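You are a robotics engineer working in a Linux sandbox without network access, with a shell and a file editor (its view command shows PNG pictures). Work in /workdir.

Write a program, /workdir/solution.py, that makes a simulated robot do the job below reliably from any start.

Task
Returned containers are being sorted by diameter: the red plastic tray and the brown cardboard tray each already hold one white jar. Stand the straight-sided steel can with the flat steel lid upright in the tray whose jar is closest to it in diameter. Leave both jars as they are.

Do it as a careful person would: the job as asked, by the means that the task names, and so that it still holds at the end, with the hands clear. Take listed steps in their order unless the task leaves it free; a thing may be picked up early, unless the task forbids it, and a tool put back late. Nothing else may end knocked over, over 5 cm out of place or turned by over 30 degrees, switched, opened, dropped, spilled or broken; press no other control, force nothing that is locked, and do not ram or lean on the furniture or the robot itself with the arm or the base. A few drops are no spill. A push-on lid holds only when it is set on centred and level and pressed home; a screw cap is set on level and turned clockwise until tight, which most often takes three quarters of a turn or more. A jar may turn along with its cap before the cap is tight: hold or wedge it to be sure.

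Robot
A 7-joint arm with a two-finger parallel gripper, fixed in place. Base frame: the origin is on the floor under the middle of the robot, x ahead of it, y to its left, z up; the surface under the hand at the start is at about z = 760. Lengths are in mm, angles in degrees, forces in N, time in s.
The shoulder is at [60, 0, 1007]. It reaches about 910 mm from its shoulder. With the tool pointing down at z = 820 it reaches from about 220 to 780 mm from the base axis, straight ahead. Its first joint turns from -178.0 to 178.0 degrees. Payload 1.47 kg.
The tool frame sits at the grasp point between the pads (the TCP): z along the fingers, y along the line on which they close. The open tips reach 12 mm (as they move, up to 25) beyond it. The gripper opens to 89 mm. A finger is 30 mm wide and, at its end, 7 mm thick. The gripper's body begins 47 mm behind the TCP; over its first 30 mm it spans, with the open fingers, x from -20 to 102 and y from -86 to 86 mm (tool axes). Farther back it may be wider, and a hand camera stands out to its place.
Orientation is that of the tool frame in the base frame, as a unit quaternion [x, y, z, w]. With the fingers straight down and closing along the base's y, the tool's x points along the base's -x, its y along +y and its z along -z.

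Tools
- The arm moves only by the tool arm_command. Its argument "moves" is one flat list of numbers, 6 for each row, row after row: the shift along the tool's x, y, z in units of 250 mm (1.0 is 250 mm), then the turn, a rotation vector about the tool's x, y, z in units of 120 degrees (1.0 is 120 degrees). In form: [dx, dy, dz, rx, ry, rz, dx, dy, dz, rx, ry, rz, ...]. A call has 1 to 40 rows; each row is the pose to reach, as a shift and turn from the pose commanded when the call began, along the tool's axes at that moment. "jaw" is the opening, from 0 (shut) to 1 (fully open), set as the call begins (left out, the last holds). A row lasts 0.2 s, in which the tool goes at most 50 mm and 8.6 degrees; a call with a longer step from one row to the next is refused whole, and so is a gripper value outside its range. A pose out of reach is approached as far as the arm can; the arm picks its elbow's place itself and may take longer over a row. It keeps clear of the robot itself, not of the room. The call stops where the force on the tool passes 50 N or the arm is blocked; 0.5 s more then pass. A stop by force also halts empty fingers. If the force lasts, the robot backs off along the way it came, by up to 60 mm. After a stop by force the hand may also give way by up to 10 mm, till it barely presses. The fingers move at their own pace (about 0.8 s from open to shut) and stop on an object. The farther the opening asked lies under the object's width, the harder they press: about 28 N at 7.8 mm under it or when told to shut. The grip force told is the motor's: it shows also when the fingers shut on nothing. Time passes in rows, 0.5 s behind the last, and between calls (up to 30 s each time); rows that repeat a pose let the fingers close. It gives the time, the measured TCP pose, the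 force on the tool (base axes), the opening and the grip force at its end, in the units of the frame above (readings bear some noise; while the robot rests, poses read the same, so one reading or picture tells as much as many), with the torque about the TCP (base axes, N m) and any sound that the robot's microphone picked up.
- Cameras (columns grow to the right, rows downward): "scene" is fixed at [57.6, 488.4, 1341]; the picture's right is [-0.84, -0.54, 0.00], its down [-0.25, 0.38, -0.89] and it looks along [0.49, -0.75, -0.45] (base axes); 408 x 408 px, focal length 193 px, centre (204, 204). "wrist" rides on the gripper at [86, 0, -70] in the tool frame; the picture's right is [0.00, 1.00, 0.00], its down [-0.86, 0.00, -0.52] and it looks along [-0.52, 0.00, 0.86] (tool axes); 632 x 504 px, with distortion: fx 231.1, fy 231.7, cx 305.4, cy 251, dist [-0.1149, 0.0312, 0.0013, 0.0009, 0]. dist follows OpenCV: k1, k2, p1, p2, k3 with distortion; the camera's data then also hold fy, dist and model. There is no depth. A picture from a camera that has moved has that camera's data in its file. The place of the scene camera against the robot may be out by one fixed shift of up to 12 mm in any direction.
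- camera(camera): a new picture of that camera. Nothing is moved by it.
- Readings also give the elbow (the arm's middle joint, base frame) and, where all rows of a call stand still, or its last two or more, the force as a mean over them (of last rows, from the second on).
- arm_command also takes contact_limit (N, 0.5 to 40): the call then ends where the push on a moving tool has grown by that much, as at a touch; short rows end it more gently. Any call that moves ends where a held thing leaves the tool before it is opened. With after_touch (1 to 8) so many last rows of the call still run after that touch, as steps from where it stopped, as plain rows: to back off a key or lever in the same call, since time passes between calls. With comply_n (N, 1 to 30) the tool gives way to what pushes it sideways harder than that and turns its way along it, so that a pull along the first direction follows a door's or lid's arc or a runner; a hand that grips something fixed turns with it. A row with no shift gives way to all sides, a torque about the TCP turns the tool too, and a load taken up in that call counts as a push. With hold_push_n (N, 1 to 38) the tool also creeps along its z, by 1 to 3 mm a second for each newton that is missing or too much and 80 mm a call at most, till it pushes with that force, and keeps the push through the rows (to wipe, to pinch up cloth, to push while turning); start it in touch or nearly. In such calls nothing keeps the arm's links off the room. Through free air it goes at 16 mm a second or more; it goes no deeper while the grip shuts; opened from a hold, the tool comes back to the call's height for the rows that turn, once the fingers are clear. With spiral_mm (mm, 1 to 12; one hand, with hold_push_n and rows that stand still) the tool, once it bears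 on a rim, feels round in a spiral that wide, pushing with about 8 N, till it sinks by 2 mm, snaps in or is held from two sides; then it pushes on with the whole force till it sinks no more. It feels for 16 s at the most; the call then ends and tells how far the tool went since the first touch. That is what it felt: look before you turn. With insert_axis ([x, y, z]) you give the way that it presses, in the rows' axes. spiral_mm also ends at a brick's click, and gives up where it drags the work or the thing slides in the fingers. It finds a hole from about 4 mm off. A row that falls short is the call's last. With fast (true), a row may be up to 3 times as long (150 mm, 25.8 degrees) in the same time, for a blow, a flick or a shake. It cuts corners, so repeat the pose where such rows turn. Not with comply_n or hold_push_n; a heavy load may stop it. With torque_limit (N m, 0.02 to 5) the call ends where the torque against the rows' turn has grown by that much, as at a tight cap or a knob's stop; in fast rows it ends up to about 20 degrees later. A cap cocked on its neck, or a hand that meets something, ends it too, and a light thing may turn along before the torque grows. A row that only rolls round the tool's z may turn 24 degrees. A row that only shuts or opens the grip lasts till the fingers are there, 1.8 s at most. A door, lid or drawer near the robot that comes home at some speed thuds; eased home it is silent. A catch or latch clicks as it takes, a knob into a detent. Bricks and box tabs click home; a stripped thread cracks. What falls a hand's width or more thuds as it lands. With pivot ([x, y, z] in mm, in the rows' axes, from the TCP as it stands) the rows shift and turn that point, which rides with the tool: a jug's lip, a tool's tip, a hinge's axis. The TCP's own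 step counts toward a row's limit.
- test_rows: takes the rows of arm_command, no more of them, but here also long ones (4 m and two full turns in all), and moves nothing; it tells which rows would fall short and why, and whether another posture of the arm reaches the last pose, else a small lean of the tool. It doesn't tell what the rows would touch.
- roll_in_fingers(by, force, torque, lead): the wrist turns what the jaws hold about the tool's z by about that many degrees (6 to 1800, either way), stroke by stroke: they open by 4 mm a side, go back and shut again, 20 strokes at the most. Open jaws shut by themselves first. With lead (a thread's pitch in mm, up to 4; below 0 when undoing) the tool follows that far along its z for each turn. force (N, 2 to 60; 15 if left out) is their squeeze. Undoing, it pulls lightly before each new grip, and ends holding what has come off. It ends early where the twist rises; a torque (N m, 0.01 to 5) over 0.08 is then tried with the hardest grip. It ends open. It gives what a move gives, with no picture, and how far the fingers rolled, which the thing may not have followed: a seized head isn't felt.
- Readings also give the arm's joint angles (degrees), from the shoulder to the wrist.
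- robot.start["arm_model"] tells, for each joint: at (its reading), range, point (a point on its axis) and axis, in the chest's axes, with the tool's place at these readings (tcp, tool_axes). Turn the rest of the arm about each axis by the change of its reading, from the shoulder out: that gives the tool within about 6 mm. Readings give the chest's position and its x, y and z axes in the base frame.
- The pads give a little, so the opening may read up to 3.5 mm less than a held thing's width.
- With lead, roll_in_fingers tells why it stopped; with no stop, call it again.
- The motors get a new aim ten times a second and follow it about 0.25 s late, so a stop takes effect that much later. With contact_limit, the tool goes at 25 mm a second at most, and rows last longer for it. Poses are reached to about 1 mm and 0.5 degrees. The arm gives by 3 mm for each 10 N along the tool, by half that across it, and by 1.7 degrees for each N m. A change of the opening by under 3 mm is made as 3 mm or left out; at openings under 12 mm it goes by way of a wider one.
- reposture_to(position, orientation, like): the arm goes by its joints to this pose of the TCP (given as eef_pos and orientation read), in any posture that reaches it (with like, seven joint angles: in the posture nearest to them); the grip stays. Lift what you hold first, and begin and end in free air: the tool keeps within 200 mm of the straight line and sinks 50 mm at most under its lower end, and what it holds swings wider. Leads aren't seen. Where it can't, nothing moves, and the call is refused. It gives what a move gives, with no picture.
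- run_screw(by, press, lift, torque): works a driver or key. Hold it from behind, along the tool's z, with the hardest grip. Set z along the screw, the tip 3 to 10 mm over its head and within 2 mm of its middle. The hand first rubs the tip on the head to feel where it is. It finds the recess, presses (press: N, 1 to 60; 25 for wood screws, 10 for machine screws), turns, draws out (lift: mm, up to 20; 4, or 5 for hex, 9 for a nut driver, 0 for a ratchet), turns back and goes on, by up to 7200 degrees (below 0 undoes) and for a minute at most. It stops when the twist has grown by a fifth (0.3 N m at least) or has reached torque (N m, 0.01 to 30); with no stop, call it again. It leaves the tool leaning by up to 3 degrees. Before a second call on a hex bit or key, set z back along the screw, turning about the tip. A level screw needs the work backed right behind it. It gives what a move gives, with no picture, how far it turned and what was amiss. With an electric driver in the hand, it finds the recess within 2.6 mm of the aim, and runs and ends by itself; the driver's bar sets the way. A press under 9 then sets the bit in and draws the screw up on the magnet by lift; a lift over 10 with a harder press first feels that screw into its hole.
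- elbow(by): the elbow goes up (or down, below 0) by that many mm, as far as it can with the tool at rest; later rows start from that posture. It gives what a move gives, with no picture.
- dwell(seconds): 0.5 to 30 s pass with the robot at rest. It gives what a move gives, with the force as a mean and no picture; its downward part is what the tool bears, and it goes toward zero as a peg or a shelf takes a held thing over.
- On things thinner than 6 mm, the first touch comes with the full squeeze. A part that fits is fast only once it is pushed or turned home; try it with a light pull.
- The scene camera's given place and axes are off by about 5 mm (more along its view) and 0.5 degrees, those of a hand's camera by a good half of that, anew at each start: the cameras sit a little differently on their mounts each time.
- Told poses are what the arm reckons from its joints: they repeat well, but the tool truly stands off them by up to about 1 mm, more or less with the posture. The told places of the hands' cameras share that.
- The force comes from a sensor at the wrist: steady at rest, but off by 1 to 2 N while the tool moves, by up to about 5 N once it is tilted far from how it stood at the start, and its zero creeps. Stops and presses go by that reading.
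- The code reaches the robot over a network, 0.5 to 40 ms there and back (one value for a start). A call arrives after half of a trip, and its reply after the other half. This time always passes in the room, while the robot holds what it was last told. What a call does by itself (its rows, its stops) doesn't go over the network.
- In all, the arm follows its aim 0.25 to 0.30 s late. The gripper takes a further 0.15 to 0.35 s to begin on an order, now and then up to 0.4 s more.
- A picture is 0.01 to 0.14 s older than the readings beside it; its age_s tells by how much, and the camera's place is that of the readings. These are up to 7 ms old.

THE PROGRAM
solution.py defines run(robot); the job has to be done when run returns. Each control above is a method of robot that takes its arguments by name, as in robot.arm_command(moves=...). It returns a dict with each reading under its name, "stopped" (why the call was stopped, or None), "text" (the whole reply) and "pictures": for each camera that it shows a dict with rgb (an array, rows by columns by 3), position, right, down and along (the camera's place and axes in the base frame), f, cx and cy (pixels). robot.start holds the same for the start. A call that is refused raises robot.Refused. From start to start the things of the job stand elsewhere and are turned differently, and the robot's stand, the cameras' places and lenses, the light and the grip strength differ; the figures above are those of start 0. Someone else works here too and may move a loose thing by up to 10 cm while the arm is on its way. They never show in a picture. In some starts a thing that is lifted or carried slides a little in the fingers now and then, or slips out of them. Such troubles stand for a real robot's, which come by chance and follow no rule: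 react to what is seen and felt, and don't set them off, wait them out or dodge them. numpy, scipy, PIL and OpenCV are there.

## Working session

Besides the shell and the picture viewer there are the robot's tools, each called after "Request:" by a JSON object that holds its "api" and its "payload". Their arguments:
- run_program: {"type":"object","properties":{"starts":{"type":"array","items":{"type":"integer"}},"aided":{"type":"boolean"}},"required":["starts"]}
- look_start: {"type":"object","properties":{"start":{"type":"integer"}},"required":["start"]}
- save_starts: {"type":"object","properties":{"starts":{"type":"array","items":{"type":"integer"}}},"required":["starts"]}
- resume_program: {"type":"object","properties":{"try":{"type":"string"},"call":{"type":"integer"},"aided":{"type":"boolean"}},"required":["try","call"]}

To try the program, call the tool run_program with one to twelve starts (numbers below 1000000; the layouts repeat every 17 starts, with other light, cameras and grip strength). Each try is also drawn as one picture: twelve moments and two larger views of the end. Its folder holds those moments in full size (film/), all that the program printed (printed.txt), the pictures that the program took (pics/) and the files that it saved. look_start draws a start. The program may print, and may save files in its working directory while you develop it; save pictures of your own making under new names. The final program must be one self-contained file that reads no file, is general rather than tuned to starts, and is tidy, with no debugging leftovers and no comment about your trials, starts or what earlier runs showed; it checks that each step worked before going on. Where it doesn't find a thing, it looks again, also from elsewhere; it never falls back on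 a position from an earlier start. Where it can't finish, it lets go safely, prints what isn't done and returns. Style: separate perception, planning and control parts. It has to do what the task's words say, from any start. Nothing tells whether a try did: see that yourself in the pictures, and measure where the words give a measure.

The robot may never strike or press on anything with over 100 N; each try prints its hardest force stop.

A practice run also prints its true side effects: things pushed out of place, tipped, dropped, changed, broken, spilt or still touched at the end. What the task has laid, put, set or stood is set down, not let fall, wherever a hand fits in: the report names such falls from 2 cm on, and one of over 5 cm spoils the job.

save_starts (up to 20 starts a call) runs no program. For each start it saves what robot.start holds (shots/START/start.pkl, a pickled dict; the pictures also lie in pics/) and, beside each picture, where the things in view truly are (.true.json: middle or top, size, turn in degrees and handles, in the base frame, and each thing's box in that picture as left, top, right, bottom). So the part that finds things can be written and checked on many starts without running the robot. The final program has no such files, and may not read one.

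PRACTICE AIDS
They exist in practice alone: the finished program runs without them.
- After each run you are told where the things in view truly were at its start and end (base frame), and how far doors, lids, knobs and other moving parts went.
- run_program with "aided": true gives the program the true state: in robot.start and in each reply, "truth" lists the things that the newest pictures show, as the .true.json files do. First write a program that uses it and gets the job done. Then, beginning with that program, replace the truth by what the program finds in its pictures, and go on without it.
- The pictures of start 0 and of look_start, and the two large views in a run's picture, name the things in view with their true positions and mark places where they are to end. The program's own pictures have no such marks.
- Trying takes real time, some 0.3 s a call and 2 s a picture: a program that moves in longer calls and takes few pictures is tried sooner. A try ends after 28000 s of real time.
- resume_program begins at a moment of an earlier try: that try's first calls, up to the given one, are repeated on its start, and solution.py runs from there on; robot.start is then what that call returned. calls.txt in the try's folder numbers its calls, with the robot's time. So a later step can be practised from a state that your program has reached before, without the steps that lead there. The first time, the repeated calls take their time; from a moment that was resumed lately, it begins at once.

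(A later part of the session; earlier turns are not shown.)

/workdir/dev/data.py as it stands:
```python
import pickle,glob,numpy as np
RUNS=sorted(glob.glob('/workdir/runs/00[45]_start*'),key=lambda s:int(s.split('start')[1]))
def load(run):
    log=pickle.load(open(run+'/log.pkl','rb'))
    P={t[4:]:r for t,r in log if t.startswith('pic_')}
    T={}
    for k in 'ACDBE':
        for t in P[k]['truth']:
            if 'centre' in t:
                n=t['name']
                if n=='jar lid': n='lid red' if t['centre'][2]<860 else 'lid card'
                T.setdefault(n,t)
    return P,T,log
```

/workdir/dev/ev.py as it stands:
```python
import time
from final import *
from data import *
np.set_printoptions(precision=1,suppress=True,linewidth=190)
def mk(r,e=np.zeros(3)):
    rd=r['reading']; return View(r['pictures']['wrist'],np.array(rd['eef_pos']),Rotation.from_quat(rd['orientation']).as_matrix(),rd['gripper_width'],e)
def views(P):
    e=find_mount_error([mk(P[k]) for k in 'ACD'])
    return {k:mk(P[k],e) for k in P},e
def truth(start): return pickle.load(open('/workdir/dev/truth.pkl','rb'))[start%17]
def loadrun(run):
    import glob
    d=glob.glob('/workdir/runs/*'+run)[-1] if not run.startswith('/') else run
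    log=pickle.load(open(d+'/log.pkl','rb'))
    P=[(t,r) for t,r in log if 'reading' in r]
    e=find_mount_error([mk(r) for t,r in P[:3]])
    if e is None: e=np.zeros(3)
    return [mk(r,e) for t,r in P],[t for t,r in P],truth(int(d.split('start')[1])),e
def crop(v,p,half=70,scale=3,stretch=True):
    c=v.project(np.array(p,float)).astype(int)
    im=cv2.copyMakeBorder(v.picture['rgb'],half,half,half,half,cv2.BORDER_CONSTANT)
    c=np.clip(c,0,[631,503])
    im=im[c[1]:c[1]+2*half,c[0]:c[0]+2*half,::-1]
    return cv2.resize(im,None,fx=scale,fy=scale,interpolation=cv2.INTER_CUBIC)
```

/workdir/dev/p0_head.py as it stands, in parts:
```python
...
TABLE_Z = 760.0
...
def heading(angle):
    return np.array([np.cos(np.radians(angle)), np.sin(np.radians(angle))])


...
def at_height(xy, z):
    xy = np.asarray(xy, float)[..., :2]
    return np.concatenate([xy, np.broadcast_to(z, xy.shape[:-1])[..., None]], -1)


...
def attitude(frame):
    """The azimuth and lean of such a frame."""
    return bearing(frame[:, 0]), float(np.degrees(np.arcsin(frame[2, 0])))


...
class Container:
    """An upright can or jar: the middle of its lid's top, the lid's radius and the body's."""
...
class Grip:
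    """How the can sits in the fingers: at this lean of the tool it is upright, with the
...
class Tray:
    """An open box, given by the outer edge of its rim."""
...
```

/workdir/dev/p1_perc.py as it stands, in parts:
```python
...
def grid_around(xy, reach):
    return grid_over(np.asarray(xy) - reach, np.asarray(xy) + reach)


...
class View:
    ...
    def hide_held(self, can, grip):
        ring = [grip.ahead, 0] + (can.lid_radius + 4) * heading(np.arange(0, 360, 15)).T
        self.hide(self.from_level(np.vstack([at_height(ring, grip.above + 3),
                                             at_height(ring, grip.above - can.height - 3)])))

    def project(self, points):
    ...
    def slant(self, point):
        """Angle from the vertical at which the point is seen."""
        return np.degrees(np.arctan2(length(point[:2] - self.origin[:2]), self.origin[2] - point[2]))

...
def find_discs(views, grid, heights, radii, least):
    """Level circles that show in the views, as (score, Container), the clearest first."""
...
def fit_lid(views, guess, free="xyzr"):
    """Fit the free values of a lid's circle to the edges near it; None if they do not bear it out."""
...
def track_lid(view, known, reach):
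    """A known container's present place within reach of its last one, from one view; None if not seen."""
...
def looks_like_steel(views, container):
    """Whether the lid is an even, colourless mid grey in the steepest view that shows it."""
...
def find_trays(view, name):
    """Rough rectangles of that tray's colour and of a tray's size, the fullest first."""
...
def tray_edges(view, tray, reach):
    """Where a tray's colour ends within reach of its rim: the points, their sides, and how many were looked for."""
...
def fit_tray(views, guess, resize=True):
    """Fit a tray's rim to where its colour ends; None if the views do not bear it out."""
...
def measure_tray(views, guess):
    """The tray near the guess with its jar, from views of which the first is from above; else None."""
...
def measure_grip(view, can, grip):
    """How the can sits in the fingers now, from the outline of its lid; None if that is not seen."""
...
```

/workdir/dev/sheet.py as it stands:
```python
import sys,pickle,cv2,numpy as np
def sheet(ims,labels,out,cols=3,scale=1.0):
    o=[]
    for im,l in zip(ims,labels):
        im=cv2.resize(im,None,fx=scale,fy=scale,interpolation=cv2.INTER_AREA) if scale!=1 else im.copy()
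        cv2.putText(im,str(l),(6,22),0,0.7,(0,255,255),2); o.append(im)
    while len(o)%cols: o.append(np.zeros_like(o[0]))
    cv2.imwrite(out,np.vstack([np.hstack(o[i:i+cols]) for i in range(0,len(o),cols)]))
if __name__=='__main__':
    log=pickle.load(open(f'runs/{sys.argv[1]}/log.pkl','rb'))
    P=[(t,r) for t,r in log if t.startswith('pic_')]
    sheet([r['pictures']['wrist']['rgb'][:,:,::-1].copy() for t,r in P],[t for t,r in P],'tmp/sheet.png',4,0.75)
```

Request:
{"api": "run_program", "payload": {"starts": [0,3,12,14,15,16,5,6,9,13,2,1], "aided": true}}

```text
start 0: the program ran to its end; ended at 127 s after 72 calls; force stops 0; side effects: none; picture: runs/011_start0/film.png
truly, at the start (base frame, mm): spare wash pot middle [490.0, 174.0, 815.0], turned 133.0 degrees; card tray top [746.0, 102.0, 764.0], turned 86.0 degrees; webbing bundle middle [579.0, -180.0, 864.0], turned 92.0 degrees; jar lid middle [340.0, -200.0, 853.0], turned 90.0 degrees; pot lid middle [490.0, 174.0, 866.0], turned 133.0 degrees; trim jar middle [340.0, -200.0, 810.0], turned 90.0 degrees; webbing bundle middle [579.0, -180.0, 784.0], turned 90.0 degrees; webbing bundle middle [690.0, -180.0, 864.0], turned 91.0 degrees; webbing bundle middle [690.0, -107.0, 824.0], turned 179.0 degrees; reject tray middle [340.0, -200.0, 790.0], turned 90.0 degrees; webbing bundle middle [690.0, -180.0, 824.0], turned -179.0 degrees; sample crate middle [690.0, -180.0, 822.0], turned 90.0 degrees; webbing bundle middle [690.0, -180.0, 784.0], turned 92.0 degrees; webbing bundle middle [690.0, -253.0, 824.0], turned 178.0 degrees; card tray middle [746.0, 102.0, 810.0], turned 86.0 degrees; webbing bundle middle [801.0, -180.0, 864.0], turned 89.0 degrees
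truly, at the end (base frame, mm): spare wash pot middle [697.0, 106.0, 819.0], turned 168.0 degrees; card tray top [746.0, 102.0, 764.0], turned 86.0 degrees; pot lid middle [697.0, 106.0, 870.0], turned 168.0 degrees; jar lid middle [816.0, 103.0, 873.0], turned 86.0 degrees; card tray middle [746.0, 102.0, 810.0], turned 86.0 degrees; reagent jar middle [816.0, 103.0, 820.0], turned 86.0 degrees; taped weight middle [690.0, 350.0, 836.0], turned 144.0 degrees; webbing bundle middle [690.0, -107.0, 824.0], turned 179.0 degrees; glass sheet middle [690.0, 390.0, 764.0], turned 92.0 degrees; webbing bundle middle [690.0, -180.0, 864.0], turned 91.0 degrees; webbing bundle middle [579.0, -180.0, 864.0], turned 92.0 degrees; webbing bundle middle [690.0, -180.0, 824.0], turned -179.0 degrees; webbing bundle middle [801.0, -180.0, 864.0], turned 89.0 degrees; sample crate middle [690.0, -180.0, 822.0], turned 90.0 degrees; taped weight middle [350.0, 380.0, 844.0], turned 143.0 degrees
CASE drop_tray None
INJECT drop_tray
Looking again: the can slipped from the fingers.
Done: the can (73 mm) stands in the cardboard tray; jars: 91 mm in the red tray, 72 mm in the cardboard tray.

start 3: the program ran to its end; ended at 123 s after 74 calls; force stops 0; side effects: none; picture: runs/011_start3/film.png
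truly, at the start (base frame, mm): spare wash pot middle [329.0, 116.0, 815.0], turned -72.0 degrees; card tray top [837.0, 108.0, 764.0], turned -104.0 degrees; webbing bundle middle [629.0, -180.0, 864.0], turned 92.0 degrees; jar lid middle [390.0, -200.0, 853.0], turned 90.0 degrees; pot lid middle [329.0, 116.0, 866.0], turned -72.0 degrees; webbing bundle middle [629.0, -180.0, 784.0], turned 90.0 degrees; webbing bundle middle [740.0, -107.0, 824.0], turned 179.0 degrees; webbing bundle middle [740.0, -180.0, 864.0], turned 91.0 degrees; trim jar middle [390.0, -200.0, 810.0], turned 90.0 degrees; jar lid middle [768.0, 120.0, 873.0], turned -104.0 degrees; webbing bundle middle [740.0, -180.0, 824.0], turned -179.0 degrees; reject tray middle [390.0, -200.0, 790.0], turned 90.0 degrees; sample crate middle [740.0, -180.0, 822.0], turned 90.0 degrees; webbing bundle middle [740.0, -180.0, 784.0], turned 92.0 degrees; reagent jar middle [768.0, 120.0, 820.0], turned -104.0 degrees; webbing bundle middle [740.0, -253.0, 824.0], turned 178.0 degrees
truly, at the end (base frame, mm): spare wash pot middle [881.0, 97.0, 819.0], turned -154.0 degrees; card tray top [837.0, 108.0, 764.0], turned -104.0 degrees; jar lid middle [768.0, 120.0, 873.0], turned -104.0 degrees; pot lid middle [881.0, 97.0, 870.0], turned -154.0 degrees; reagent jar middle [768.0, 120.0, 820.0], turned -104.0 degrees; taped weight middle [740.0, 350.0, 836.0], turned 144.0 degrees; card tray middle [837.0, 108.0, 810.0], turned -104.0 degrees; glass sheet middle [740.0, 390.0, 764.0], turned 92.0 degrees; webbing bundle middle [740.0, -107.0, 824.0], turned 179.0 degrees; webbing bundle middle [851.0, -180.0, 864.0], turned 89.0 degrees; webbing bundle middle [740.0, -180.0, 864.0], turned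 91.0 degrees; webbing bundle middle [740.0, -180.0, 824.0], turned -179.0 degrees; steel ruler middle [1150.0, 430.0, 811.0], turned 90.0 degrees
CASE drop_tray None
INJECT drop_tray
Looking again: the can slipped from the fingers.
Done: the can (72 mm) stands in the cardboard tray; jars: 92 mm in the red tray, 70 mm in the cardboard tray.

start 12: the program ran to its end; ended at 430 s after 213 calls; force stops 0; side effects: none; picture: runs/011_start12/film.png
truly, at the start (base frame, mm): spare wash pot middle [297.0, 162.0, 815.0], turned -118.0 degrees; taped weight middle [350.0, 430.0, 844.0], turned 143.0 degrees; pot lid middle [297.0, 162.0, 866.0], turned -118.0 degrees; glass sheet middle [350.0, 478.0, 772.0], turned 92.0 degrees; glass sheet middle [350.0, 470.0, 764.0], turned 92.0 degrees
truly, at the end (base frame, mm): spare wash pot middle [297.0, 167.0, 815.0], turned -120.0 degrees; pot lid middle [297.0, 167.0, 866.0], turned -120.0 degrees; taped weight middle [350.0, 430.0, 844.0], turned 143.0 degrees; trim jar middle [340.0, -150.0, 810.0], turned 90.0 degrees; glass sheet middle [350.0, 470.0, 764.0], turned 92.0 degrees; reject tray middle [340.0, -150.0, 790.0], turned 90.0 degrees; glass sheet middle [350.0, 478.0, 772.0], turned 92.0 degrees; webbing bundle middle [579.0, -130.0, 864.0], turned 92.0 degrees
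CASE drop_lift 60
INJECT drop_lift
Looking again: the can slipped from the fingers.
Looking again: the cardboard tray with its jar is not where it was.
Looking again: the cardboard tray with its jar is not where it was.
Looking again: the cardboard tray with its jar is not where it was.
Looking again: the cardboard tray with its jar is not where it was.
Looking again: the cardboard tray with its jar is not where it was.
Looking again: the cardboard tray with its jar is not where it was.
Not done: standing the can in the tray with the closest jar (the cardboard tray with its jar is not where it was).

start 14: the program ran to its end; ended at 102 s after 53 calls; force stops 0; side effects: none; picture: runs/011_start14/film.png
truly, at the start (base frame, mm): spare wash pot middle [270.0, -46.0, 815.0], turned -62.0 degrees; card tray top [750.0, 15.0, 764.0], turned 90.0 degrees; pot lid middle [270.0, -46.0, 866.0], turned -62.0 degrees; webbing bundle middle [579.0, -230.0, 864.0], turned 92.0 degrees; jar lid middle [340.0, -250.0, 853.0], turned 90.0 degrees; trim jar middle [340.0, -250.0, 810.0], turned 90.0 degrees; webbing bundle middle [579.0, -230.0, 784.0], turned 90.0 degrees; webbing bundle middle [690.0, -157.0, 824.0], turned 179.0 degrees; webbing bundle middle [690.0, -230.0, 864.0], turned 91.0 degrees; reject tray middle [340.0, -250.0, 790.0], turned 90.0 degrees; webbing bundle middle [690.0, -230.0, 824.0], turned -179.0 degrees; sample crate middle [690.0, -230.0, 822.0], turned 90.0 degrees; webbing bundle middle [690.0, -230.0, 784.0], turned 92.0 degrees; webbing bundle middle [690.0, -303.0, 824.0], turned 178.0 degrees; card tray middle [750.0, 15.0, 810.0], turned 90.0 degrees; jar lid middle [820.0, 20.0, 873.0], turned 90.0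 degrees
truly, at the end (base frame, mm): spare wash pot middle [701.0, 15.0, 819.0], turned 72.0 degrees; card tray top [750.0, 15.0, 764.0], turned 90.0 degrees; pot lid middle [701.0, 15.0, 870.0], turned 72.0 degrees; jar lid middle [820.0, 20.0, 873.0], turned 90.0 degrees; card tray middle [750.0, 15.0, 810.0], turned 90.0 degrees; reagent jar middle [820.0, 20.0, 820.0], turned 90.0 degrees; webbing bundle middle [690.0, -157.0, 824.0], turned 179.0 degrees; taped weight middle [690.0, 300.0, 836.0], turned 144.0 degrees; webbing bundle middle [690.0, -230.0, 864.0], turned 91.0 degrees; webbing bundle middle [579.0, -230.0, 864.0], turned 92.0 degrees; webbing bundle middle [690.0, -230.0, 824.0], turned -179.0 degrees; webbing bundle middle [801.0, -230.0, 864.0], turned 89.0 degrees; sample crate middle [690.0, -230.0, 822.0], turned 90.0 degrees; glass sheet middle [690.0, 340.0, 764.0], turned 92.0 degrees; webbing bundle middle [690.0, -303.0, 824.0], turned 178.0 degrees; taped weight middle [350.0, 330.0, 844.0], turned 143.0 degrees
CASE can_late (-12, 0)
INJECT can_late
The can has slid in the fingers; allowing for it.
Done: the can (73 mm) stands in the cardboard tray; jars: 92 mm in the red tray, 73 mm in the cardboard tray.

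start 15: the program ran to its end; ended at 75 s after 48 calls; force stops 0; side effects: none; picture: runs/011_start15/film.png
truly, at the start (base frame, mm): spare wash pot middle [375.0, 75.0, 815.0], turned -42.0 degrees; card tray top [649.0, 51.0, 764.0], turned 98.0 degrees; pot lid middle [375.0, 75.0, 866.0], turned -42.0 degrees; webbing bundle middle [579.0, -230.0, 864.0], turned 92.0 degrees; jar lid middle [340.0, -250.0, 853.0], turned 90.0 degrees; card tray middle [649.0, 51.0, 810.0], turned 98.0 degrees; jar lid middle [718.0, 65.0, 873.0], turned 98.0 degrees; webbing bundle middle [579.0, -230.0, 784.0], turned 90.0 degrees; webbing bundle middle [690.0, -157.0, 824.0], turned 179.0 degrees; trim jar middle [340.0, -250.0, 810.0], turned 90.0 degrees; webbing bundle middle [690.0, -230.0, 864.0], turned 91.0 degrees; reject tray middle [340.0, -250.0, 790.0], turned 90.0 degrees; reagent jar middle [718.0, 65.0, 820.0], turned 98.0 degrees; webbing bundle middle [690.0, -230.0, 824.0], turned -179.0 degrees; sample crate middle [690.0, -230.0, 822.0], turned 90.0 degrees; webbing bundle middle [690.0, -230.0, 784.0], turned 92.0 degrees
truly, at the end (base frame, mm): spare wash pot middle [603.0, 43.0, 819.0], turned -50.0 degrees; pot lid middle [603.0, 43.0, 870.0], turned -50.0 degrees; jar lid middle [718.0, 65.0, 873.0], turned 98.0 degrees; taped weight middle [350.0, 330.0, 844.0], turned 143.0 degrees; card tray middle [649.0, 51.0, 810.0], turned 98.0 degrees; taped weight middle [690.0, 300.0, 836.0], turned 144.0 degrees; reagent jar middle [718.0, 65.0, 820.0], turned 98.0 degrees; glass sheet middle [350.0, 378.0, 772.0], turned 92.0 degrees; glass sheet middle [350.0, 370.0, 764.0], turned 92.0 degrees; glass sheet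 middle [690.0, 340.0, 764.0], turned 92.0 degrees; webbing bundle middle [690.0, -157.0, 824.0], turned 179.0 degrees; webbing bundle middle [579.0, -230.0, 864.0], turned 92.0 degrees
CASE miss 1
Done: the can (73 mm) stands in the cardboard tray; jars: 90 mm in the red tray, 72 mm in the cardboard tray.

start 16: the program ran to its end; ended at 78 s after 47 calls; force stops 0; side effects: none; picture: runs/011_start16/film.png
truly, at the start (base frame, mm): spare wash pot middle [508.0, 53.0, 815.0], turned 175.0 degrees; card tray top [750.0, 15.0, 764.0], turned 90.0 degrees; pot lid middle [508.0, 53.0, 866.0], turned 175.0 degrees; taped weight middle [350.0, 330.0, 844.0], turned 143.0 degrees; glass sheet middle [350.0, 378.0, 772.0], turned 92.0 degrees; glass sheet middle [350.0, 370.0, 764.0], turned 92.0 degrees; taped weight middle [690.0, 300.0, 836.0], turned 144.0 degrees; jar lid middle [340.0, -250.0, 853.0], turned 90.0 degrees
truly, at the end (base frame, mm): spare wash pot middle [701.0, 18.0, 819.0], turned 169.0 degrees; card tray top [750.0, 15.0, 764.0], turned 90.0 degrees; pot lid middle [701.0, 18.0, 870.0], turned 169.0 degrees; jar lid middle [820.0, 20.0, 873.0], turned 90.0 degrees; card tray middle [750.0, 15.0, 810.0], turned 90.0 degrees; reagent jar middle [820.0, 20.0, 820.0], turned 90.0 degrees; taped weight middle [690.0, 300.0, 836.0], turned 144.0 degrees; webbing bundle middle [690.0, -157.0, 824.0], turned 179.0 degrees; webbing bundle middle [690.0, -230.0, 864.0], turned 91.0 degrees; webbing bundle middle [579.0, -230.0, 864.0], turned 92.0 degrees; webbing bundle middle [801.0, -230.0, 864.0], turned 89.0 degrees; webbing bundle middle [690.0, -230.0, 824.0], turned -179.0 degrees; glass sheet middle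 [690.0, 340.0, 764.0], turned 92.0 degrees; sample crate middle [690.0, -230.0, 822.0], turned 90.0 degrees; webbing bundle middle [690.0, -303.0, 824.0], turned 178.0 degrees
CASE miss 2
Done: the can (72 mm) stands in the cardboard tray; jars: 91 mm in the red tray, 73 mm in the cardboard tray.

start 5: the program ran to its end; ended at 143 s after 77 calls; force stops 0; side effects: none; picture: runs/011_start5/film.png
truly, at the start (base frame, mm): spare wash pot middle [311.0, 127.0, 815.0], turned 170.0 degrees; taped weight middle [350.0, 380.0, 844.0], turned 143.0 degrees; pot lid middle [311.0, 127.0, 866.0], turned 170.0 degrees; glass sheet middle [350.0, 428.0, 772.0], turned 92.0 degrees; glass sheet middle [350.0, 420.0, 764.0], turned 92.0 degrees; taped weight middle [690.0, 350.0, 836.0], turned 144.0 degrees; glass sheet middle [690.0, 390.0, 764.0], turned 92.0 degrees; card tray middle [715.0, 106.0, 810.0], turned 98.0 degrees; jar lid middle [784.0, 121.0, 873.0], turned 98.0 degrees; reagent jar middle [784.0, 121.0, 820.0], turned 98.0 degrees
truly, at the end (base frame, mm): spare wash pot middle [667.0, 100.0, 819.0], turned -178.0 degrees; card tray top [715.0, 106.0, 764.0], turned 98.0 degrees; pot lid middle [667.0, 100.0, 870.0], turned -178.0 degrees; jar lid middle [784.0, 120.0, 873.0], turned 98.0 degrees; card tray middle [715.0, 106.0, 810.0], turned 98.0 degrees; reagent jar middle [784.0, 120.0, 820.0], turned 98.0 degrees; taped weight middle [690.0, 350.0, 836.0], turned 144.0 degrees; webbing bundle middle [690.0, -107.0, 824.0], turned 179.0 degrees; webbing bundle middle [579.0, -180.0, 864.0], turned 92.0 degrees; glass sheet middle [690.0, 390.0, 764.0], turned 92.0 degrees; webbing bundle middle [690.0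, -180.0, 864.0], turned 91.0 degrees; webbing bundle middle [690.0, -180.0, 824.0], turned -179.0 degrees; taped weight middle [350.0, 380.0, 844.0], turned 143.0 degrees; sample crate middle [690.0, -180.0, 822.0], turned 90.0 degrees; webbing bundle middle [801.0, -180.0, 864.0], turned 89.0 degrees
CASE putback None
INJECT putback
Looking again: injected.
Done: the can (73 mm) stands in the cardboard tray; jars: 92 mm in the red tray, 73 mm in the cardboard tray.

start 6: the program ran to its end; ended at 112 s after 67 calls; force stops 0; side effects: none; picture: runs/011_start6/film.png
truly, at the start (base frame, mm): spare wash pot middle [543.0, 71.0, 815.0], turned -98.0 degrees; card tray top [783.0, 130.0, 764.0], turned 87.0 degrees; jar lid middle [390.0, -200.0, 853.0], turned 90.0 degrees; webbing bundle middle [629.0, -180.0, 864.0], turned 92.0 degrees; trim jar middle [390.0, -200.0, 810.0], turned 90.0 degrees; reject tray middle [390.0, -200.0, 790.0], turned 90.0 degrees; webbing bundle middle [629.0, -180.0, 784.0], turned 90.0 degrees; pot lid middle [543.0, 71.0, 866.0], turned -98.0 degrees; webbing bundle middle [740.0, -180.0, 864.0], turned 91.0 degrees; webbing bundle middle [740.0, -180.0, 824.0], turned -179.0 degrees; webbing bundle middle [740.0, -107.0, 824.0], turned 179.0 degrees; webbing bundle middle [740.0, -253.0, 824.0], turned 178.0 degrees; sample crate middle [740.0, -180.0, 822.0], turned 90.0 degrees; webbing bundle middle [740.0, -180.0, 784.0], turned 92.0 degrees; webbing bundle middle [599.0, -485.0, 864.0], turned 88.0 degrees; webbing bundle middle [710.0, -415.0, 824.0], turned 179.0 degrees
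truly, at the end (base frame, mm): spare wash pot middle [736.0, 134.0, 819.0], turned -88.0 degrees; pot lid middle [736.0, 134.0, 870.0], turned -88.0 degrees; jar lid middle [853.0, 132.0, 873.0], turned 87.0 degrees; card tray middle [783.0, 130.0, 810.0], turned 87.0 degrees; taped weight middle [740.0, 350.0, 836.0], turned 144.0 degrees; reagent jar middle [853.0, 132.0, 820.0], turned 87.0 degrees; glass sheet middle [740.0, 390.0, 764.0], turned 92.0 degrees; webbing bundle middle [740.0, -107.0, 824.0], turned 179.0 degrees; taped weight middle [400.0, 380.0, 844.0], turned 143.0 degrees; webbing bundle middle [629.0, -180.0, 864.0], turned 92.0 degrees; webbing bundle middle [740.0, -180.0, 864.0], turned 91.0 degrees; webbing bundle middle [740.0, -180.0, 824.0], turned -179.0 degrees; sample crate middle [740.0, -180.0, 822.0], turned 90.0 degrees; webbing bundle middle [851.0, -180.0, 864.0], turned 89.0 degrees; webbing bundle middle [629.0, -180.0, 784.0], turned 90.0 degrees
CASE can_late (35, 0)
INJECT can_late
Looking again: the fingers did not close on the lid.
Done: the can (74 mm) stands in the cardboard tray; jars: 92 mm in the red tray, 73 mm in the cardboard tray.

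start 9: the program ran to its end; ended at 149 s after 80 calls; force stops 0; side effects: none; picture: runs/011_start9/film.png
truly, at the start (base frame, mm): spare wash pot middle [280.0, 170.0, 815.0], turned -160.0 degrees; pot lid middle [280.0, 170.0, 866.0], turned -160.0 degrees; taped weight middle [400.0, 380.0, 844.0], turned 143.0 degrees; glass sheet middle [400.0, 428.0, 772.0], turned 92.0 degrees; glass sheet middle [400.0, 420.0, 764.0], turned 92.0 degrees
truly, at the end (base frame, mm): spare wash pot middle [746.0, 97.0, 819.0], turned -158.0 degrees; card tray top [705.0, 108.0, 764.0], turned -107.0 degrees; jar lid middle [637.0, 124.0, 873.0], turned -107.0 degrees; pot lid middle [746.0, 97.0, 870.0], turned -158.0 degrees; reagent jar middle [637.0, 124.0, 820.0], turned -107.0 degrees; card tray middle [705.0, 108.0, 810.0], turned -107.0 degrees; taped weight middle [740.0, 350.0, 836.0], turned 144.0 degrees; webbing bundle middle [740.0, -107.0, 824.0], turned 179.0 degrees; glass sheet middle [740.0, 390.0, 764.0], turned 92.0 degrees; webbing bundle middle [740.0, -180.0, 864.0], turned 91.0 degrees; webbing bundle middle [629.0, -180.0, 864.0], turned 92.0 degrees; webbing bundle middle [740.0, -180.0, 824.0], turned -179.0 degrees; webbing bundle middle [851.0, -180.0, 864.0], turned 89.0 degrees; sample crate middle [740.0, -180.0, 822.0], turned 90.0 degrees; taped weight middle [400.0, 380.0, 844.0], turned 143.0 degrees
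CASE tray_late (50, 0, 0)
INJECT tray_late
Looking again: with this grip there is no free spot in the cardboard tray.
Done: the can (73 mm) stands in the cardboard tray; jars: 91 mm in the red tray, 73 mm in the cardboard tray.

start 13: the program ran to its end; ended at 122 s after 70 calls; force stops 0; side effects: none; picture: runs/011_start13/film.png
truly, at the start (base frame, mm): spare wash pot middle [302.0, 73.0, 815.0], turned 167.0 degrees; card tray top [779.0, 76.0, 764.0], turned -89.0 degrees; pot lid middle [302.0, 73.0, 866.0], turned 167.0 degrees; taped weight middle [350.0, 330.0, 844.0], turned 143.0 degrees; jar lid middle [709.0, 70.0, 873.0], turned -89.0 degrees; glass sheet middle [350.0, 378.0, 772.0], turned 92.0 degrees; glass sheet middle [350.0, 370.0, 764.0], turned 92.0 degrees; jar lid middle [340.0, -250.0, 853.0], turned 90.0 degrees; reagent jar middle [709.0, 70.0, 820.0], turned -89.0 degrees; taped weight middle [690.0, 300.0, 836.0], turned 144.0 degrees
truly, at the end (base frame, mm): spare wash pot middle [821.0, 78.0, 819.0], turned 44.0 degrees; card tray top [779.0, 76.0, 764.0], turned -89.0 degrees; jar lid middle [709.0, 70.0, 873.0], turned -89.0 degrees; pot lid middle [821.0, 78.0, 870.0], turned 44.0 degrees; taped weight middle [690.0, 300.0, 836.0], turned 144.0 degrees; reagent jar middle [709.0, 70.0, 820.0], turned -89.0 degrees; card tray middle [779.0, 76.0, 810.0], turned -89.0 degrees; glass sheet middle [690.0, 340.0, 764.0], turned 92.0 degrees; webbing bundle middle [690.0, -157.0, 824.0], turned 179.0 degrees; steel ruler middle [1100.0, 380.0, 811.0], turned 90.0 degrees; taped weight middle [350.0, 330.0, 844.0], turned 143.0 degrees
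CASE drop_mid 0.55
INJECT drop_mid
Looking again: the can slipped from the fingers.
Done: the can (74 mm) stands in the cardboard tray; jars: 92 mm in the red tray, 74 mm in the cardboard tray.

start 2: the program ran to its end; ended at 558 s after 348 calls; force stops 0; side effects: wash pot tipped; wash pot was dropped, not set down; picture: runs/011_start2/film.png
truly, at the start (base frame, mm): spare wash pot middle [378.0, 152.0, 815.0], turned 127.0 degrees; pot lid middle [378.0, 152.0, 866.0], turned 127.0 degrees; taped weight middle [350.0, 380.0, 844.0], turned 143.0 degrees; glass sheet middle [350.0, 428.0, 772.0], turned 92.0 degrees; glass sheet middle [350.0, 420.0, 764.0], turned 92.0 degrees
truly, at the end (base frame, mm): spare wash pot middle [531.0, 157.0, 798.0], turned -95.0 degrees; card tray top [750.0, 65.0, 764.0], turned 90.0 degrees; jar lid middle [820.0, 70.0, 873.0], turned 90.0 degrees; reagent jar middle [820.0, 70.0, 820.0], turned 90.0 degrees; card tray middle [750.0, 65.0, 810.0], turned 90.0 degrees; taped weight middle [690.0, 350.0, 836.0], turned 144.0 degrees; webbing bundle middle [690.0, -107.0, 824.0], turned 179.0 degrees; webbing bundle middle [801.0, -180.0, 864.0], turned 89.0 degrees; webbing bundle middle [690.0, -180.0, 864.0], turned 91.0 degrees; pot lid middle [480.0, 159.0, 799.0], turned -95.0 degrees; glass sheet middle [690.0, 390.0, 764.0], turned 92.0 degrees; webbing bundle middle [690.0, -180.0, 824.0], turned -179.0 degrees; sample crate middle [690.0, -180.0, 822.0], turned 90.0 degrees; webbing bundle middle [579.0, -180.0, 864.0], turned 92.0 degrees; webbing bundle middle [690.0, -253.0, 824.0], turned 178.0 degrees
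CASE drop_mid 0.75
INJECT drop_mid
Looking again: the can slipped from the fingers.
Looking again: the can is not found standing.
Looking again: the can is not found standing.
Looking again: the can is not found standing.
Looking again: the can is not found standing.
Looking again: the can is not found standing.
Looking again: the can is not found standing.
Not done: standing the can in the tray with the closest jar (the can is not found standing).

start 1: the program ran to its end; ended at 125 s after 72 calls; force stops 0; side effects: none; picture: runs/011_start1/film.png
truly, at the start (base frame, mm): spare wash pot middle [430.0, 49.0, 815.0], turned 96.0 degrees; pot lid middle [430.0, 49.0, 866.0], turned 96.0 degrees; taped weight middle [400.0, 330.0, 844.0], turned 143.0 degrees; glass sheet middle [400.0, 378.0, 772.0], turned 92.0 degrees; glass sheet middle [400.0, 370.0, 764.0], turned 92.0 degrees; jar lid middle [390.0, -250.0, 853.0], turned 90.0 degrees
truly, at the end (base frame, mm): spare wash pot middle [753.0, 14.0, 819.0], turned 90.0 degrees; card tray top [800.0, 15.0, 764.0], turned 90.0 degrees; pot lid middle [753.0, 14.0, 870.0], turned 90.0 degrees; jar lid middle [870.0, 20.0, 873.0], turned 90.0 degrees; card tray middle [800.0, 15.0, 810.0], turned 90.0 degrees; reagent jar middle [870.0, 20.0, 820.0], turned 90.0 degrees; webbing bundle middle [740.0, -157.0, 824.0], turned 179.0 degrees; taped weight middle [740.0, 300.0, 836.0], turned 144.0 degrees; webbing bundle middle [740.0, -230.0, 864.0], turned 91.0 degrees; webbing bundle middle [629.0, -230.0, 864.0], turned 92.0 degrees; webbing bundle middle [740.0, -230.0, 824.0], turned -179.0 degrees; webbing bundle middle [851.0, -230.0, 864.0], turned 89.0 degrees;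 sample crate middle [740.0, -230.0, 822.0], turned 90.0 degrees; glass sheet middle [740.0, 340.0, 764.0], turned 92.0 degrees; webbing bundle middle [740.0, -303.0, 824.0], turned 178.0 degrees; taped weight middle [400.0, 330.0, 844.0], turned 143.0 degrees
CASE tray_early (70, 0, 0)
INJECT tray_early
Looking again: with this grip there is no free spot in the cardboard tray.
Done: the can (73 mm) stands in the cardboard tray; jars: 91 mm in the red tray, 73 mm in the cardboard tray.
```

```bash
cd /workdir/dev; grep -n -B1 'look_past_can' /workdir/runs/011_start12/dev.txt | cut -c1-160; python3 - <<'EOF'
from ev import *
from sheet import sheet
V,tags,T,e=loadrun('011_start12')
c=lambda n:np.array(T[n]['centre'])
vs=[V[7],V[6],V[8]]
t=measure_tray(vs,Tray('cardboard tray',c('card tray')[:2],0,np.ones(2),840)); print(t)
idx=[i for i,x in enumerate(tags) if 'look_past' in x]
ims=[]
can=Container(np.array([0,0,873.]),39,36,113)
for i in idx[:3]:
    v=V[i]; lean=attitude(v.frame)[1]
    g=measure_grip(v,can,Grip(lean,0,15)); print(i,lean,g)
    v.hide_held(can,g)
    print(find_discs([v],grid_around(t.jar.xy,170),[t.jar.top[2]],[t.jar.lid_radius],0.1)[:3])
    j=track_lid(v,t.jar,130); print('jar',j, v.slant(t.jar.top))
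    print('tray',fit_tray([v],t,False))
    im=v.picture['rgb'][:,:,::-1].copy(); im[v.open_view==0]//=2
    p,w,n=tray_edges(v,t,15); print(len(p),n,np.unique(w,axis=0,return_counts=True))
    for q in v.project(p): cv2.circle(im,tuple(q.astype(int)),1,(0,255,0),-1)
    for q in v.project(t.jar.top+at_height(t.jar.lid_radius*heading(np.arange(0,360,10)).T,0.)): cv2.circle(im,tuple(q.astype(int)),1,(0,0,255),-1)
    ims.append(im)
sheet(ims[:2],idx,'/workdir/tmp/sheet.png',2,1.2)
EOF
```

```text
66-move<carry_to<carry_to<carry_to<deliver<deliver 118.3 [559.6, 107.0, 1082.3] [16, -20, -4, 135, -4, 24, 4] F [0.7, 0.0, -3.1] w 79.7 27.7 None []
67:PIC 24 look<look_past_can<deliver<deliver
--
94-move<carry_to<carry_to<carry_to<deliver<deliver 177.2 [559.8, 106.5, 1080.1] [-17, -22, 27, 135, 21, 25, -14] F [0.3, -0.5, -3.4] w 79.7 27.3 None []
95:PIC 32 look<look_past_can<deliver<deliver
--
121-move<carry_to<carry_to<carry_to<deliver<deliver 235.3 [560.9, 106.2, 1080.5] [17, -19, -5, 135, -5, 24, 4] F [1.0, -0.8, -2.7] w 79.7 28.1 None []
122:PIC 40 look<look_past_can<deliver<deliver
--
149-move<carry_to<carry_to<carry_to<deliver<deliver 294.9 [558.6, 105.7, 1082.0] [-19, -23, 30, 135, 24, 26, -17] F [0.3, -0.3, -3.4] w 79.7 28.5 None []
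150:PIC 48 look<look_past_can<deliver<deliver
--
176-move<carry_to<carry_to<carry_to<deliver<deliver 353.0 [560.1, 106.6, 1081.0] [13, -19, -1, 135, -2, 24, 3] F [-0.1, 0.0, -3.3] w 79.7 27.7 None []
177:PIC 56 look<look_past_can<deliver<deliver
--
206-move<carry_to<carry_to<carry_to<deliver<deliver 413.7 [559.3, 106.5, 1082.6] [15, -20, -3, 135, -4, 25, 4] F [0.4, -0.1, -2.9] w 79.7 27.7 None []
207:PIC 64 look<look_past_can<deliver<deliver
None
24 40.09315724053246 Grip(lean=40.09315724053246, ahead=np.float64(2.0), above=np.float64(10.0))Traceback (most recent call last):
  File "<stdin>", line 14, in <module>
AttributeError: 'NoneType' object has no attribute 'jar'
```

View /workdir/tmp/sheet.png

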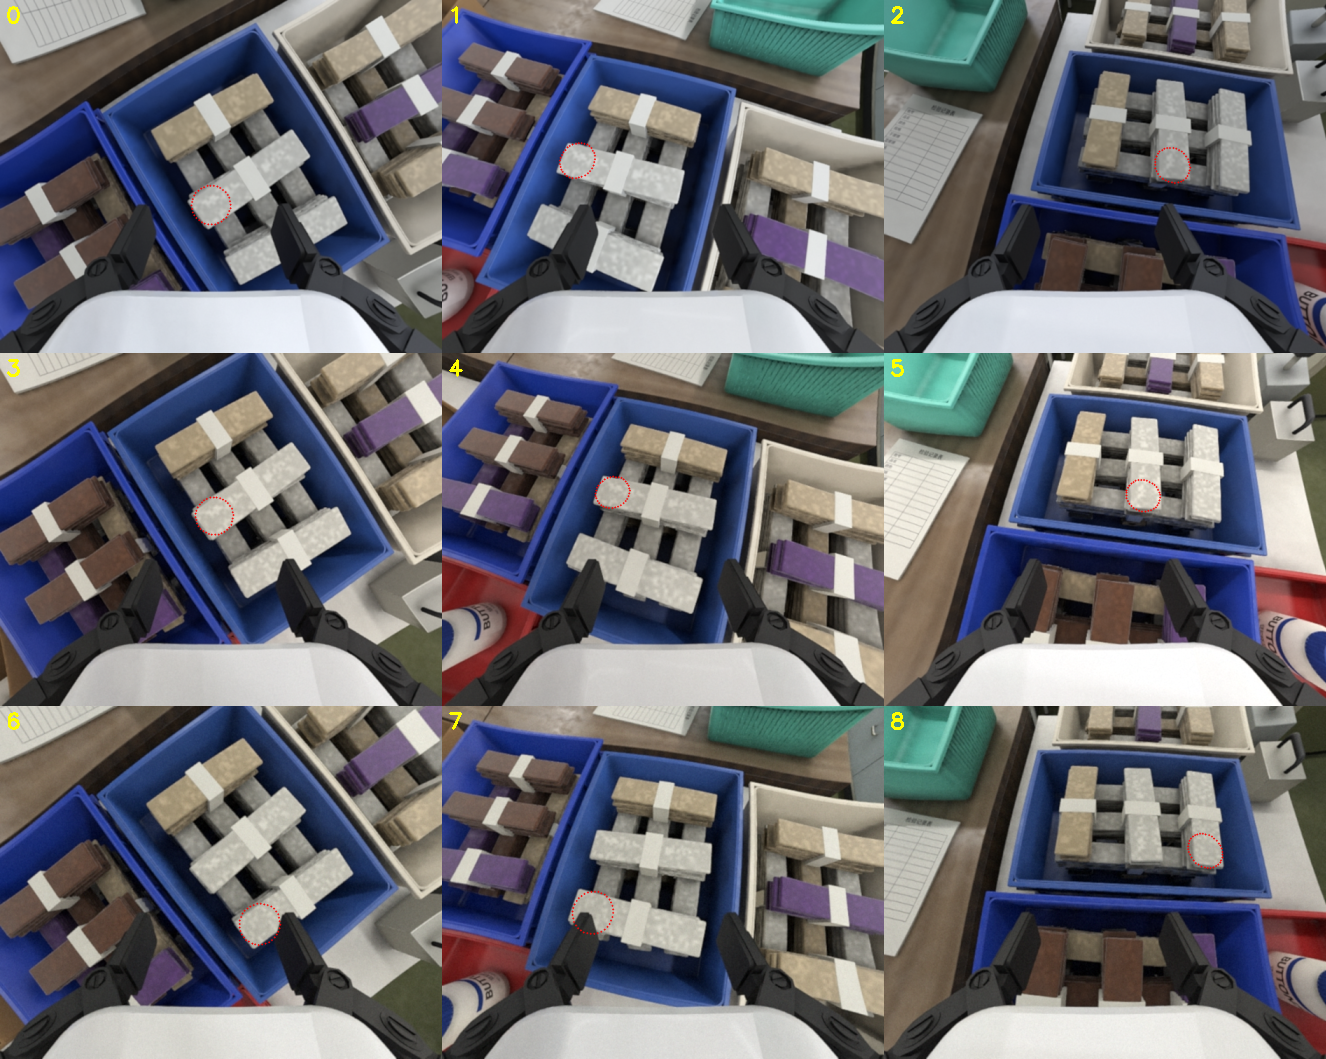

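```bash
cd /workdir/dev; python3 - <<'EOF'
from ev import *
from sheet import sheet
V,tags,T,e=loadrun('011_start12'); print(e)
print([(i,t.split('<')[-1]) for i,t in enumerate(tags)][:34])
c=lambda n:np.array(T[n]['centre'])
G=Tray('cardboard tray',c('card tray')[:2],0,np.ones(2),840)
for k in (6,9):
    vs=[V[k+1],V[k],V[k+2]]
    near=find_trays(vs[0],G.name); print(near)
    t=fit_tray(vs,near[0]); print(t)
    if t is not None:
        ds=find_discs(vs, grid_around(t.xy, t.half.max() + 20), TABLE_Z + np.arange(55, 170, 6), np.arange(22, 54, 2.0), least=0.2)[:3]; print(ds)
        l=fit_lid(vs,ds[0][1]); print(l, l and [track_lid(v,l,8) is not None for v in vs], looks_like_steel(vs,ds[0][1]))
    t=measure_tray(vs,G); print(t)
idx=[i for i,x in enumerate(tags) if 'look_past' in x]
ims=[V[i].picture['rgb'][:,:,::-1].copy() for i in range(6,12)]
can=Container(np.array([0,0,873.]),39,36,113)
for i in idx[:3]:
    v=V[i]; lean=attitude(v.frame)[1]
    g=measure_grip(v,can,Grip(lean,0,15)); print(i,lean,g)
    v.hide_held(can,g)
    print(find_discs([v],grid_around(t.jar.xy,170),[t.jar.top[2]],[t.jar.lid_radius],0.1)[:3])
    j=track_lid(v,t.jar,130); print('jar',j, v.slant(t.jar.top))
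    print('tray',fit_tray([v],t,False))
    im=v.picture['rgb'][:,:,::-1].copy(); im[v.open_view==0]//=2
    p,w,n=tray_edges(v,t,15); print(len(p),n,np.unique(w,axis=0,return_counts=True))
    for q in v.project(p): cv2.circle(im,tuple(q.astype(int)),1,(0,255,0),-1)
    for q in v.project(t.jar.top+at_height(t.jar.lid_radius*heading(np.arange(0,360,10)).T,0.)): cv2.circle(im,tuple(q.astype(int)),1,(0,0,255),-1)
    ims.append(im)
sheet(ims,list(range(6,12))+idx,'/workdir/tmp/sheet.png',3,0.8)
EOF
```

```text
[ 0.6  2.5 -1.2]
[(0, 'first_look'), (1, 'first_look'), (2, 'first_look'), (3, 'find_tray'), (4, 'find_tray'), (5, 'find_tray'), (6, 'find_tray'), (7, 'find_tray'), (8, 'find_tray'), (9, 'find_tray'), (10, 'find_tray'), (11, 'find_tray'), (12, 'find_can'), (13, 'find_can'), (14, 'find_can'), (15, 'pick'), (16, 'pick'), (17, 'find_tray'), (18, 'find_tray'), (19, 'find_can'), (20, 'find_can'), (21, 'find_can'), (22, 'pick'), (23, 'pick'), (24, 'deliver'), (25, 'find_tray'), (26, 'find_tray'), (27, 'find_can'), (28, 'find_can'), (29, 'find_can'), (30, 'pick'), (31, 'pick'), (32, 'deliver'), (33, 'find_tray')]
[Tray(name='cardboard tray', xy=array([853.1, 162.1]), yaw=3.9451863765716553, half=array([138.6,  87.4]), rim_z=840.0, jar=None)]
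Tray(name='cardboard tray', xy=array([851.7, 162. ]), yaw=np.float64(4.1181837883801204), half=array([129.9,  79.1]), rim_z=np.float64(860.0484366791545), jar=None)
[(np.float64(0.6190406084060669), Container(top=array([781.9, 152.1, 881. ]), lid_radius=np.float64(32.0), radius=0.0, height=0.0)), (np.float64(0.29554593563079834), Container(top=array([967.9,  24.1, 815. ]), lid_radius=np.float64(22.0), radius=0.0, height=0.0)), (np.float64(0.26479822397232056), Container(top=array([939.9,  28.1, 815. ]), lid_radius=np.float64(50.0), radius=0.0, height=0.0))]
Container(top=array([780.8, 152.3, 882.1]), lid_radius=np.float64(32.05634075165668), radius=0.0, height=0.0) [True, False, False] False
None
[Tray(name='cardboard tray', xy=array([855. , 162.6]), yaw=4.085616588592529, half=array([138.4,  87.3]), rim_z=840.0, jar=None)]
Tray(name='cardboard tray', xy=array([852.1, 162. ]), yaw=np.float64(4.02369586150089), half=array([130.7,  79.8]), rim_z=np.float64(858.1551621081213), jar=None)
[(np.float64(0.6257619857788086), Container(top=array([781.4, 151.3, 875. ]), lid_radius=np.float64(34.0), radius=0.0, height=0.0)), (np.float64(0.2722817659378052), Container(top=array([703.4, 111.3, 863. ]), lid_radius=np.float64(24.0), radius=0.0, height=0.0)), (np.float64(0.26804763078689575), Container(top=array([733.4, 307.3, 911. ]), lid_radius=np.float64(34.0), radius=0.0, height=0.0))]
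Container(top=array([781.1, 152. , 880.2]), lid_radius=np.float64(32.62285535318388), radius=0.0, height=0.0) [True, False, True] False
Tray(name='cardboard tray', xy=array([852.1, 162. ]), yaw=np.float64(4.02369586150089), half=array([130.7,  79.8]), rim_z=np.float64(858.1551621081213), jar=Container(top=array([781.1, 152. , 880.2]), lid_radius=np.float64(32.62285535318388), radius=36.37285535318388, height=0.0))
24 40.09315724053246 Grip(lean=40.09315724053246, ahead=np.float64(2.0), above=np.float64(10.0))
[(np.float64(0.573400616645813), Container(top=array([779.1, 152. , 880.2]), lid_radius=np.float64(32.62285535318388), radius=0.0, height=0.0)), (np.float64(0.3487854301929474), Container(top=array([661.1, 320. , 880.2]), lid_radius=np.float64(32.62285535318388), radius=0.0, height=0.0)), (np.float64(0.30663836002349854), Container(top=array([833.1,  52. , 880.2]), lid_radius=np.float64(32.62285535318388), radius=0.0, height=0.0))]
jar Container(top=array([776.4, 150.6, 880.2]), lid_radius=np.float64(32.62285535318388), radius=36.37285535318388, height=0.0) 33.249867170695595
tray None
42 60 (array([[ 0, -1],
       [ 0,  1],
       [ 1,  0]]), array([20, 20,  2]))
32 40.076239399914115 Grip(lean=40.076239399914115, ahead=np.float64(0.0), above=np.float64(11.0))
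[(np.float64(0.5960407853126526), Container(top=array([779.1, 152. , 880.2]), lid_radius=np.float64(32.62285535318388), radius=0.0, height=0.0)), (np.float64(0.36360225081443787), Container(top=array([661.1, 318. , 880.2]), lid_radius=np.float64(32.62285535318388), radius=0.0, height=0.0)), (np.float64(0.3212783634662628), Container(top=array([831.1,  52. , 880.2]), lid_radius=np.float64(32.62285535318388), radius=0.0, height=0.0))]
jar Container(top=array([776.1, 150.8, 880.2]), lid_radius=np.float64(32.62285535318388), radius=36.37285535318388, height=0.0) 33.51008528958683
tray None
44 60 (array([[ 0, -1],
       [ 0,  1],
       [ 1,  0]]), array([20, 20,  4]))
40 39.96814983951325 Grip(lean=39.96814983951325, ahead=np.float64(1.0), above=np.float64(10.0))
[(np.float64(0.5923577547073364), Container(top=array([779.1, 152. , 880.2]), lid_radius=np.float64(32.62285535318388), radius=0.0, height=0.0)), (np.float64(0.3716190755367279), Container(top=array([661.1, 318. , 880.2]), lid_radius=np.float64(32.62285535318388), radius=0.0, height=0.0)), (np.float64(0.3089453876018524), Container(top=array([831.1,  52. , 880.2]), lid_radius=np.float64(32.62285535318388), radius=0.0, height=0.0))]
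jar Container(top=array([781.2, 151.5, 880.2]), lid_radius=np.float64(32.62285535318388), radius=36.37285535318388, height=0.0) 33.30917420503533
tray None
43 60 (array([[ 0, -1],
       [ 0,  1],
       [ 1,  0]]), array([20, 20,  3]))
```

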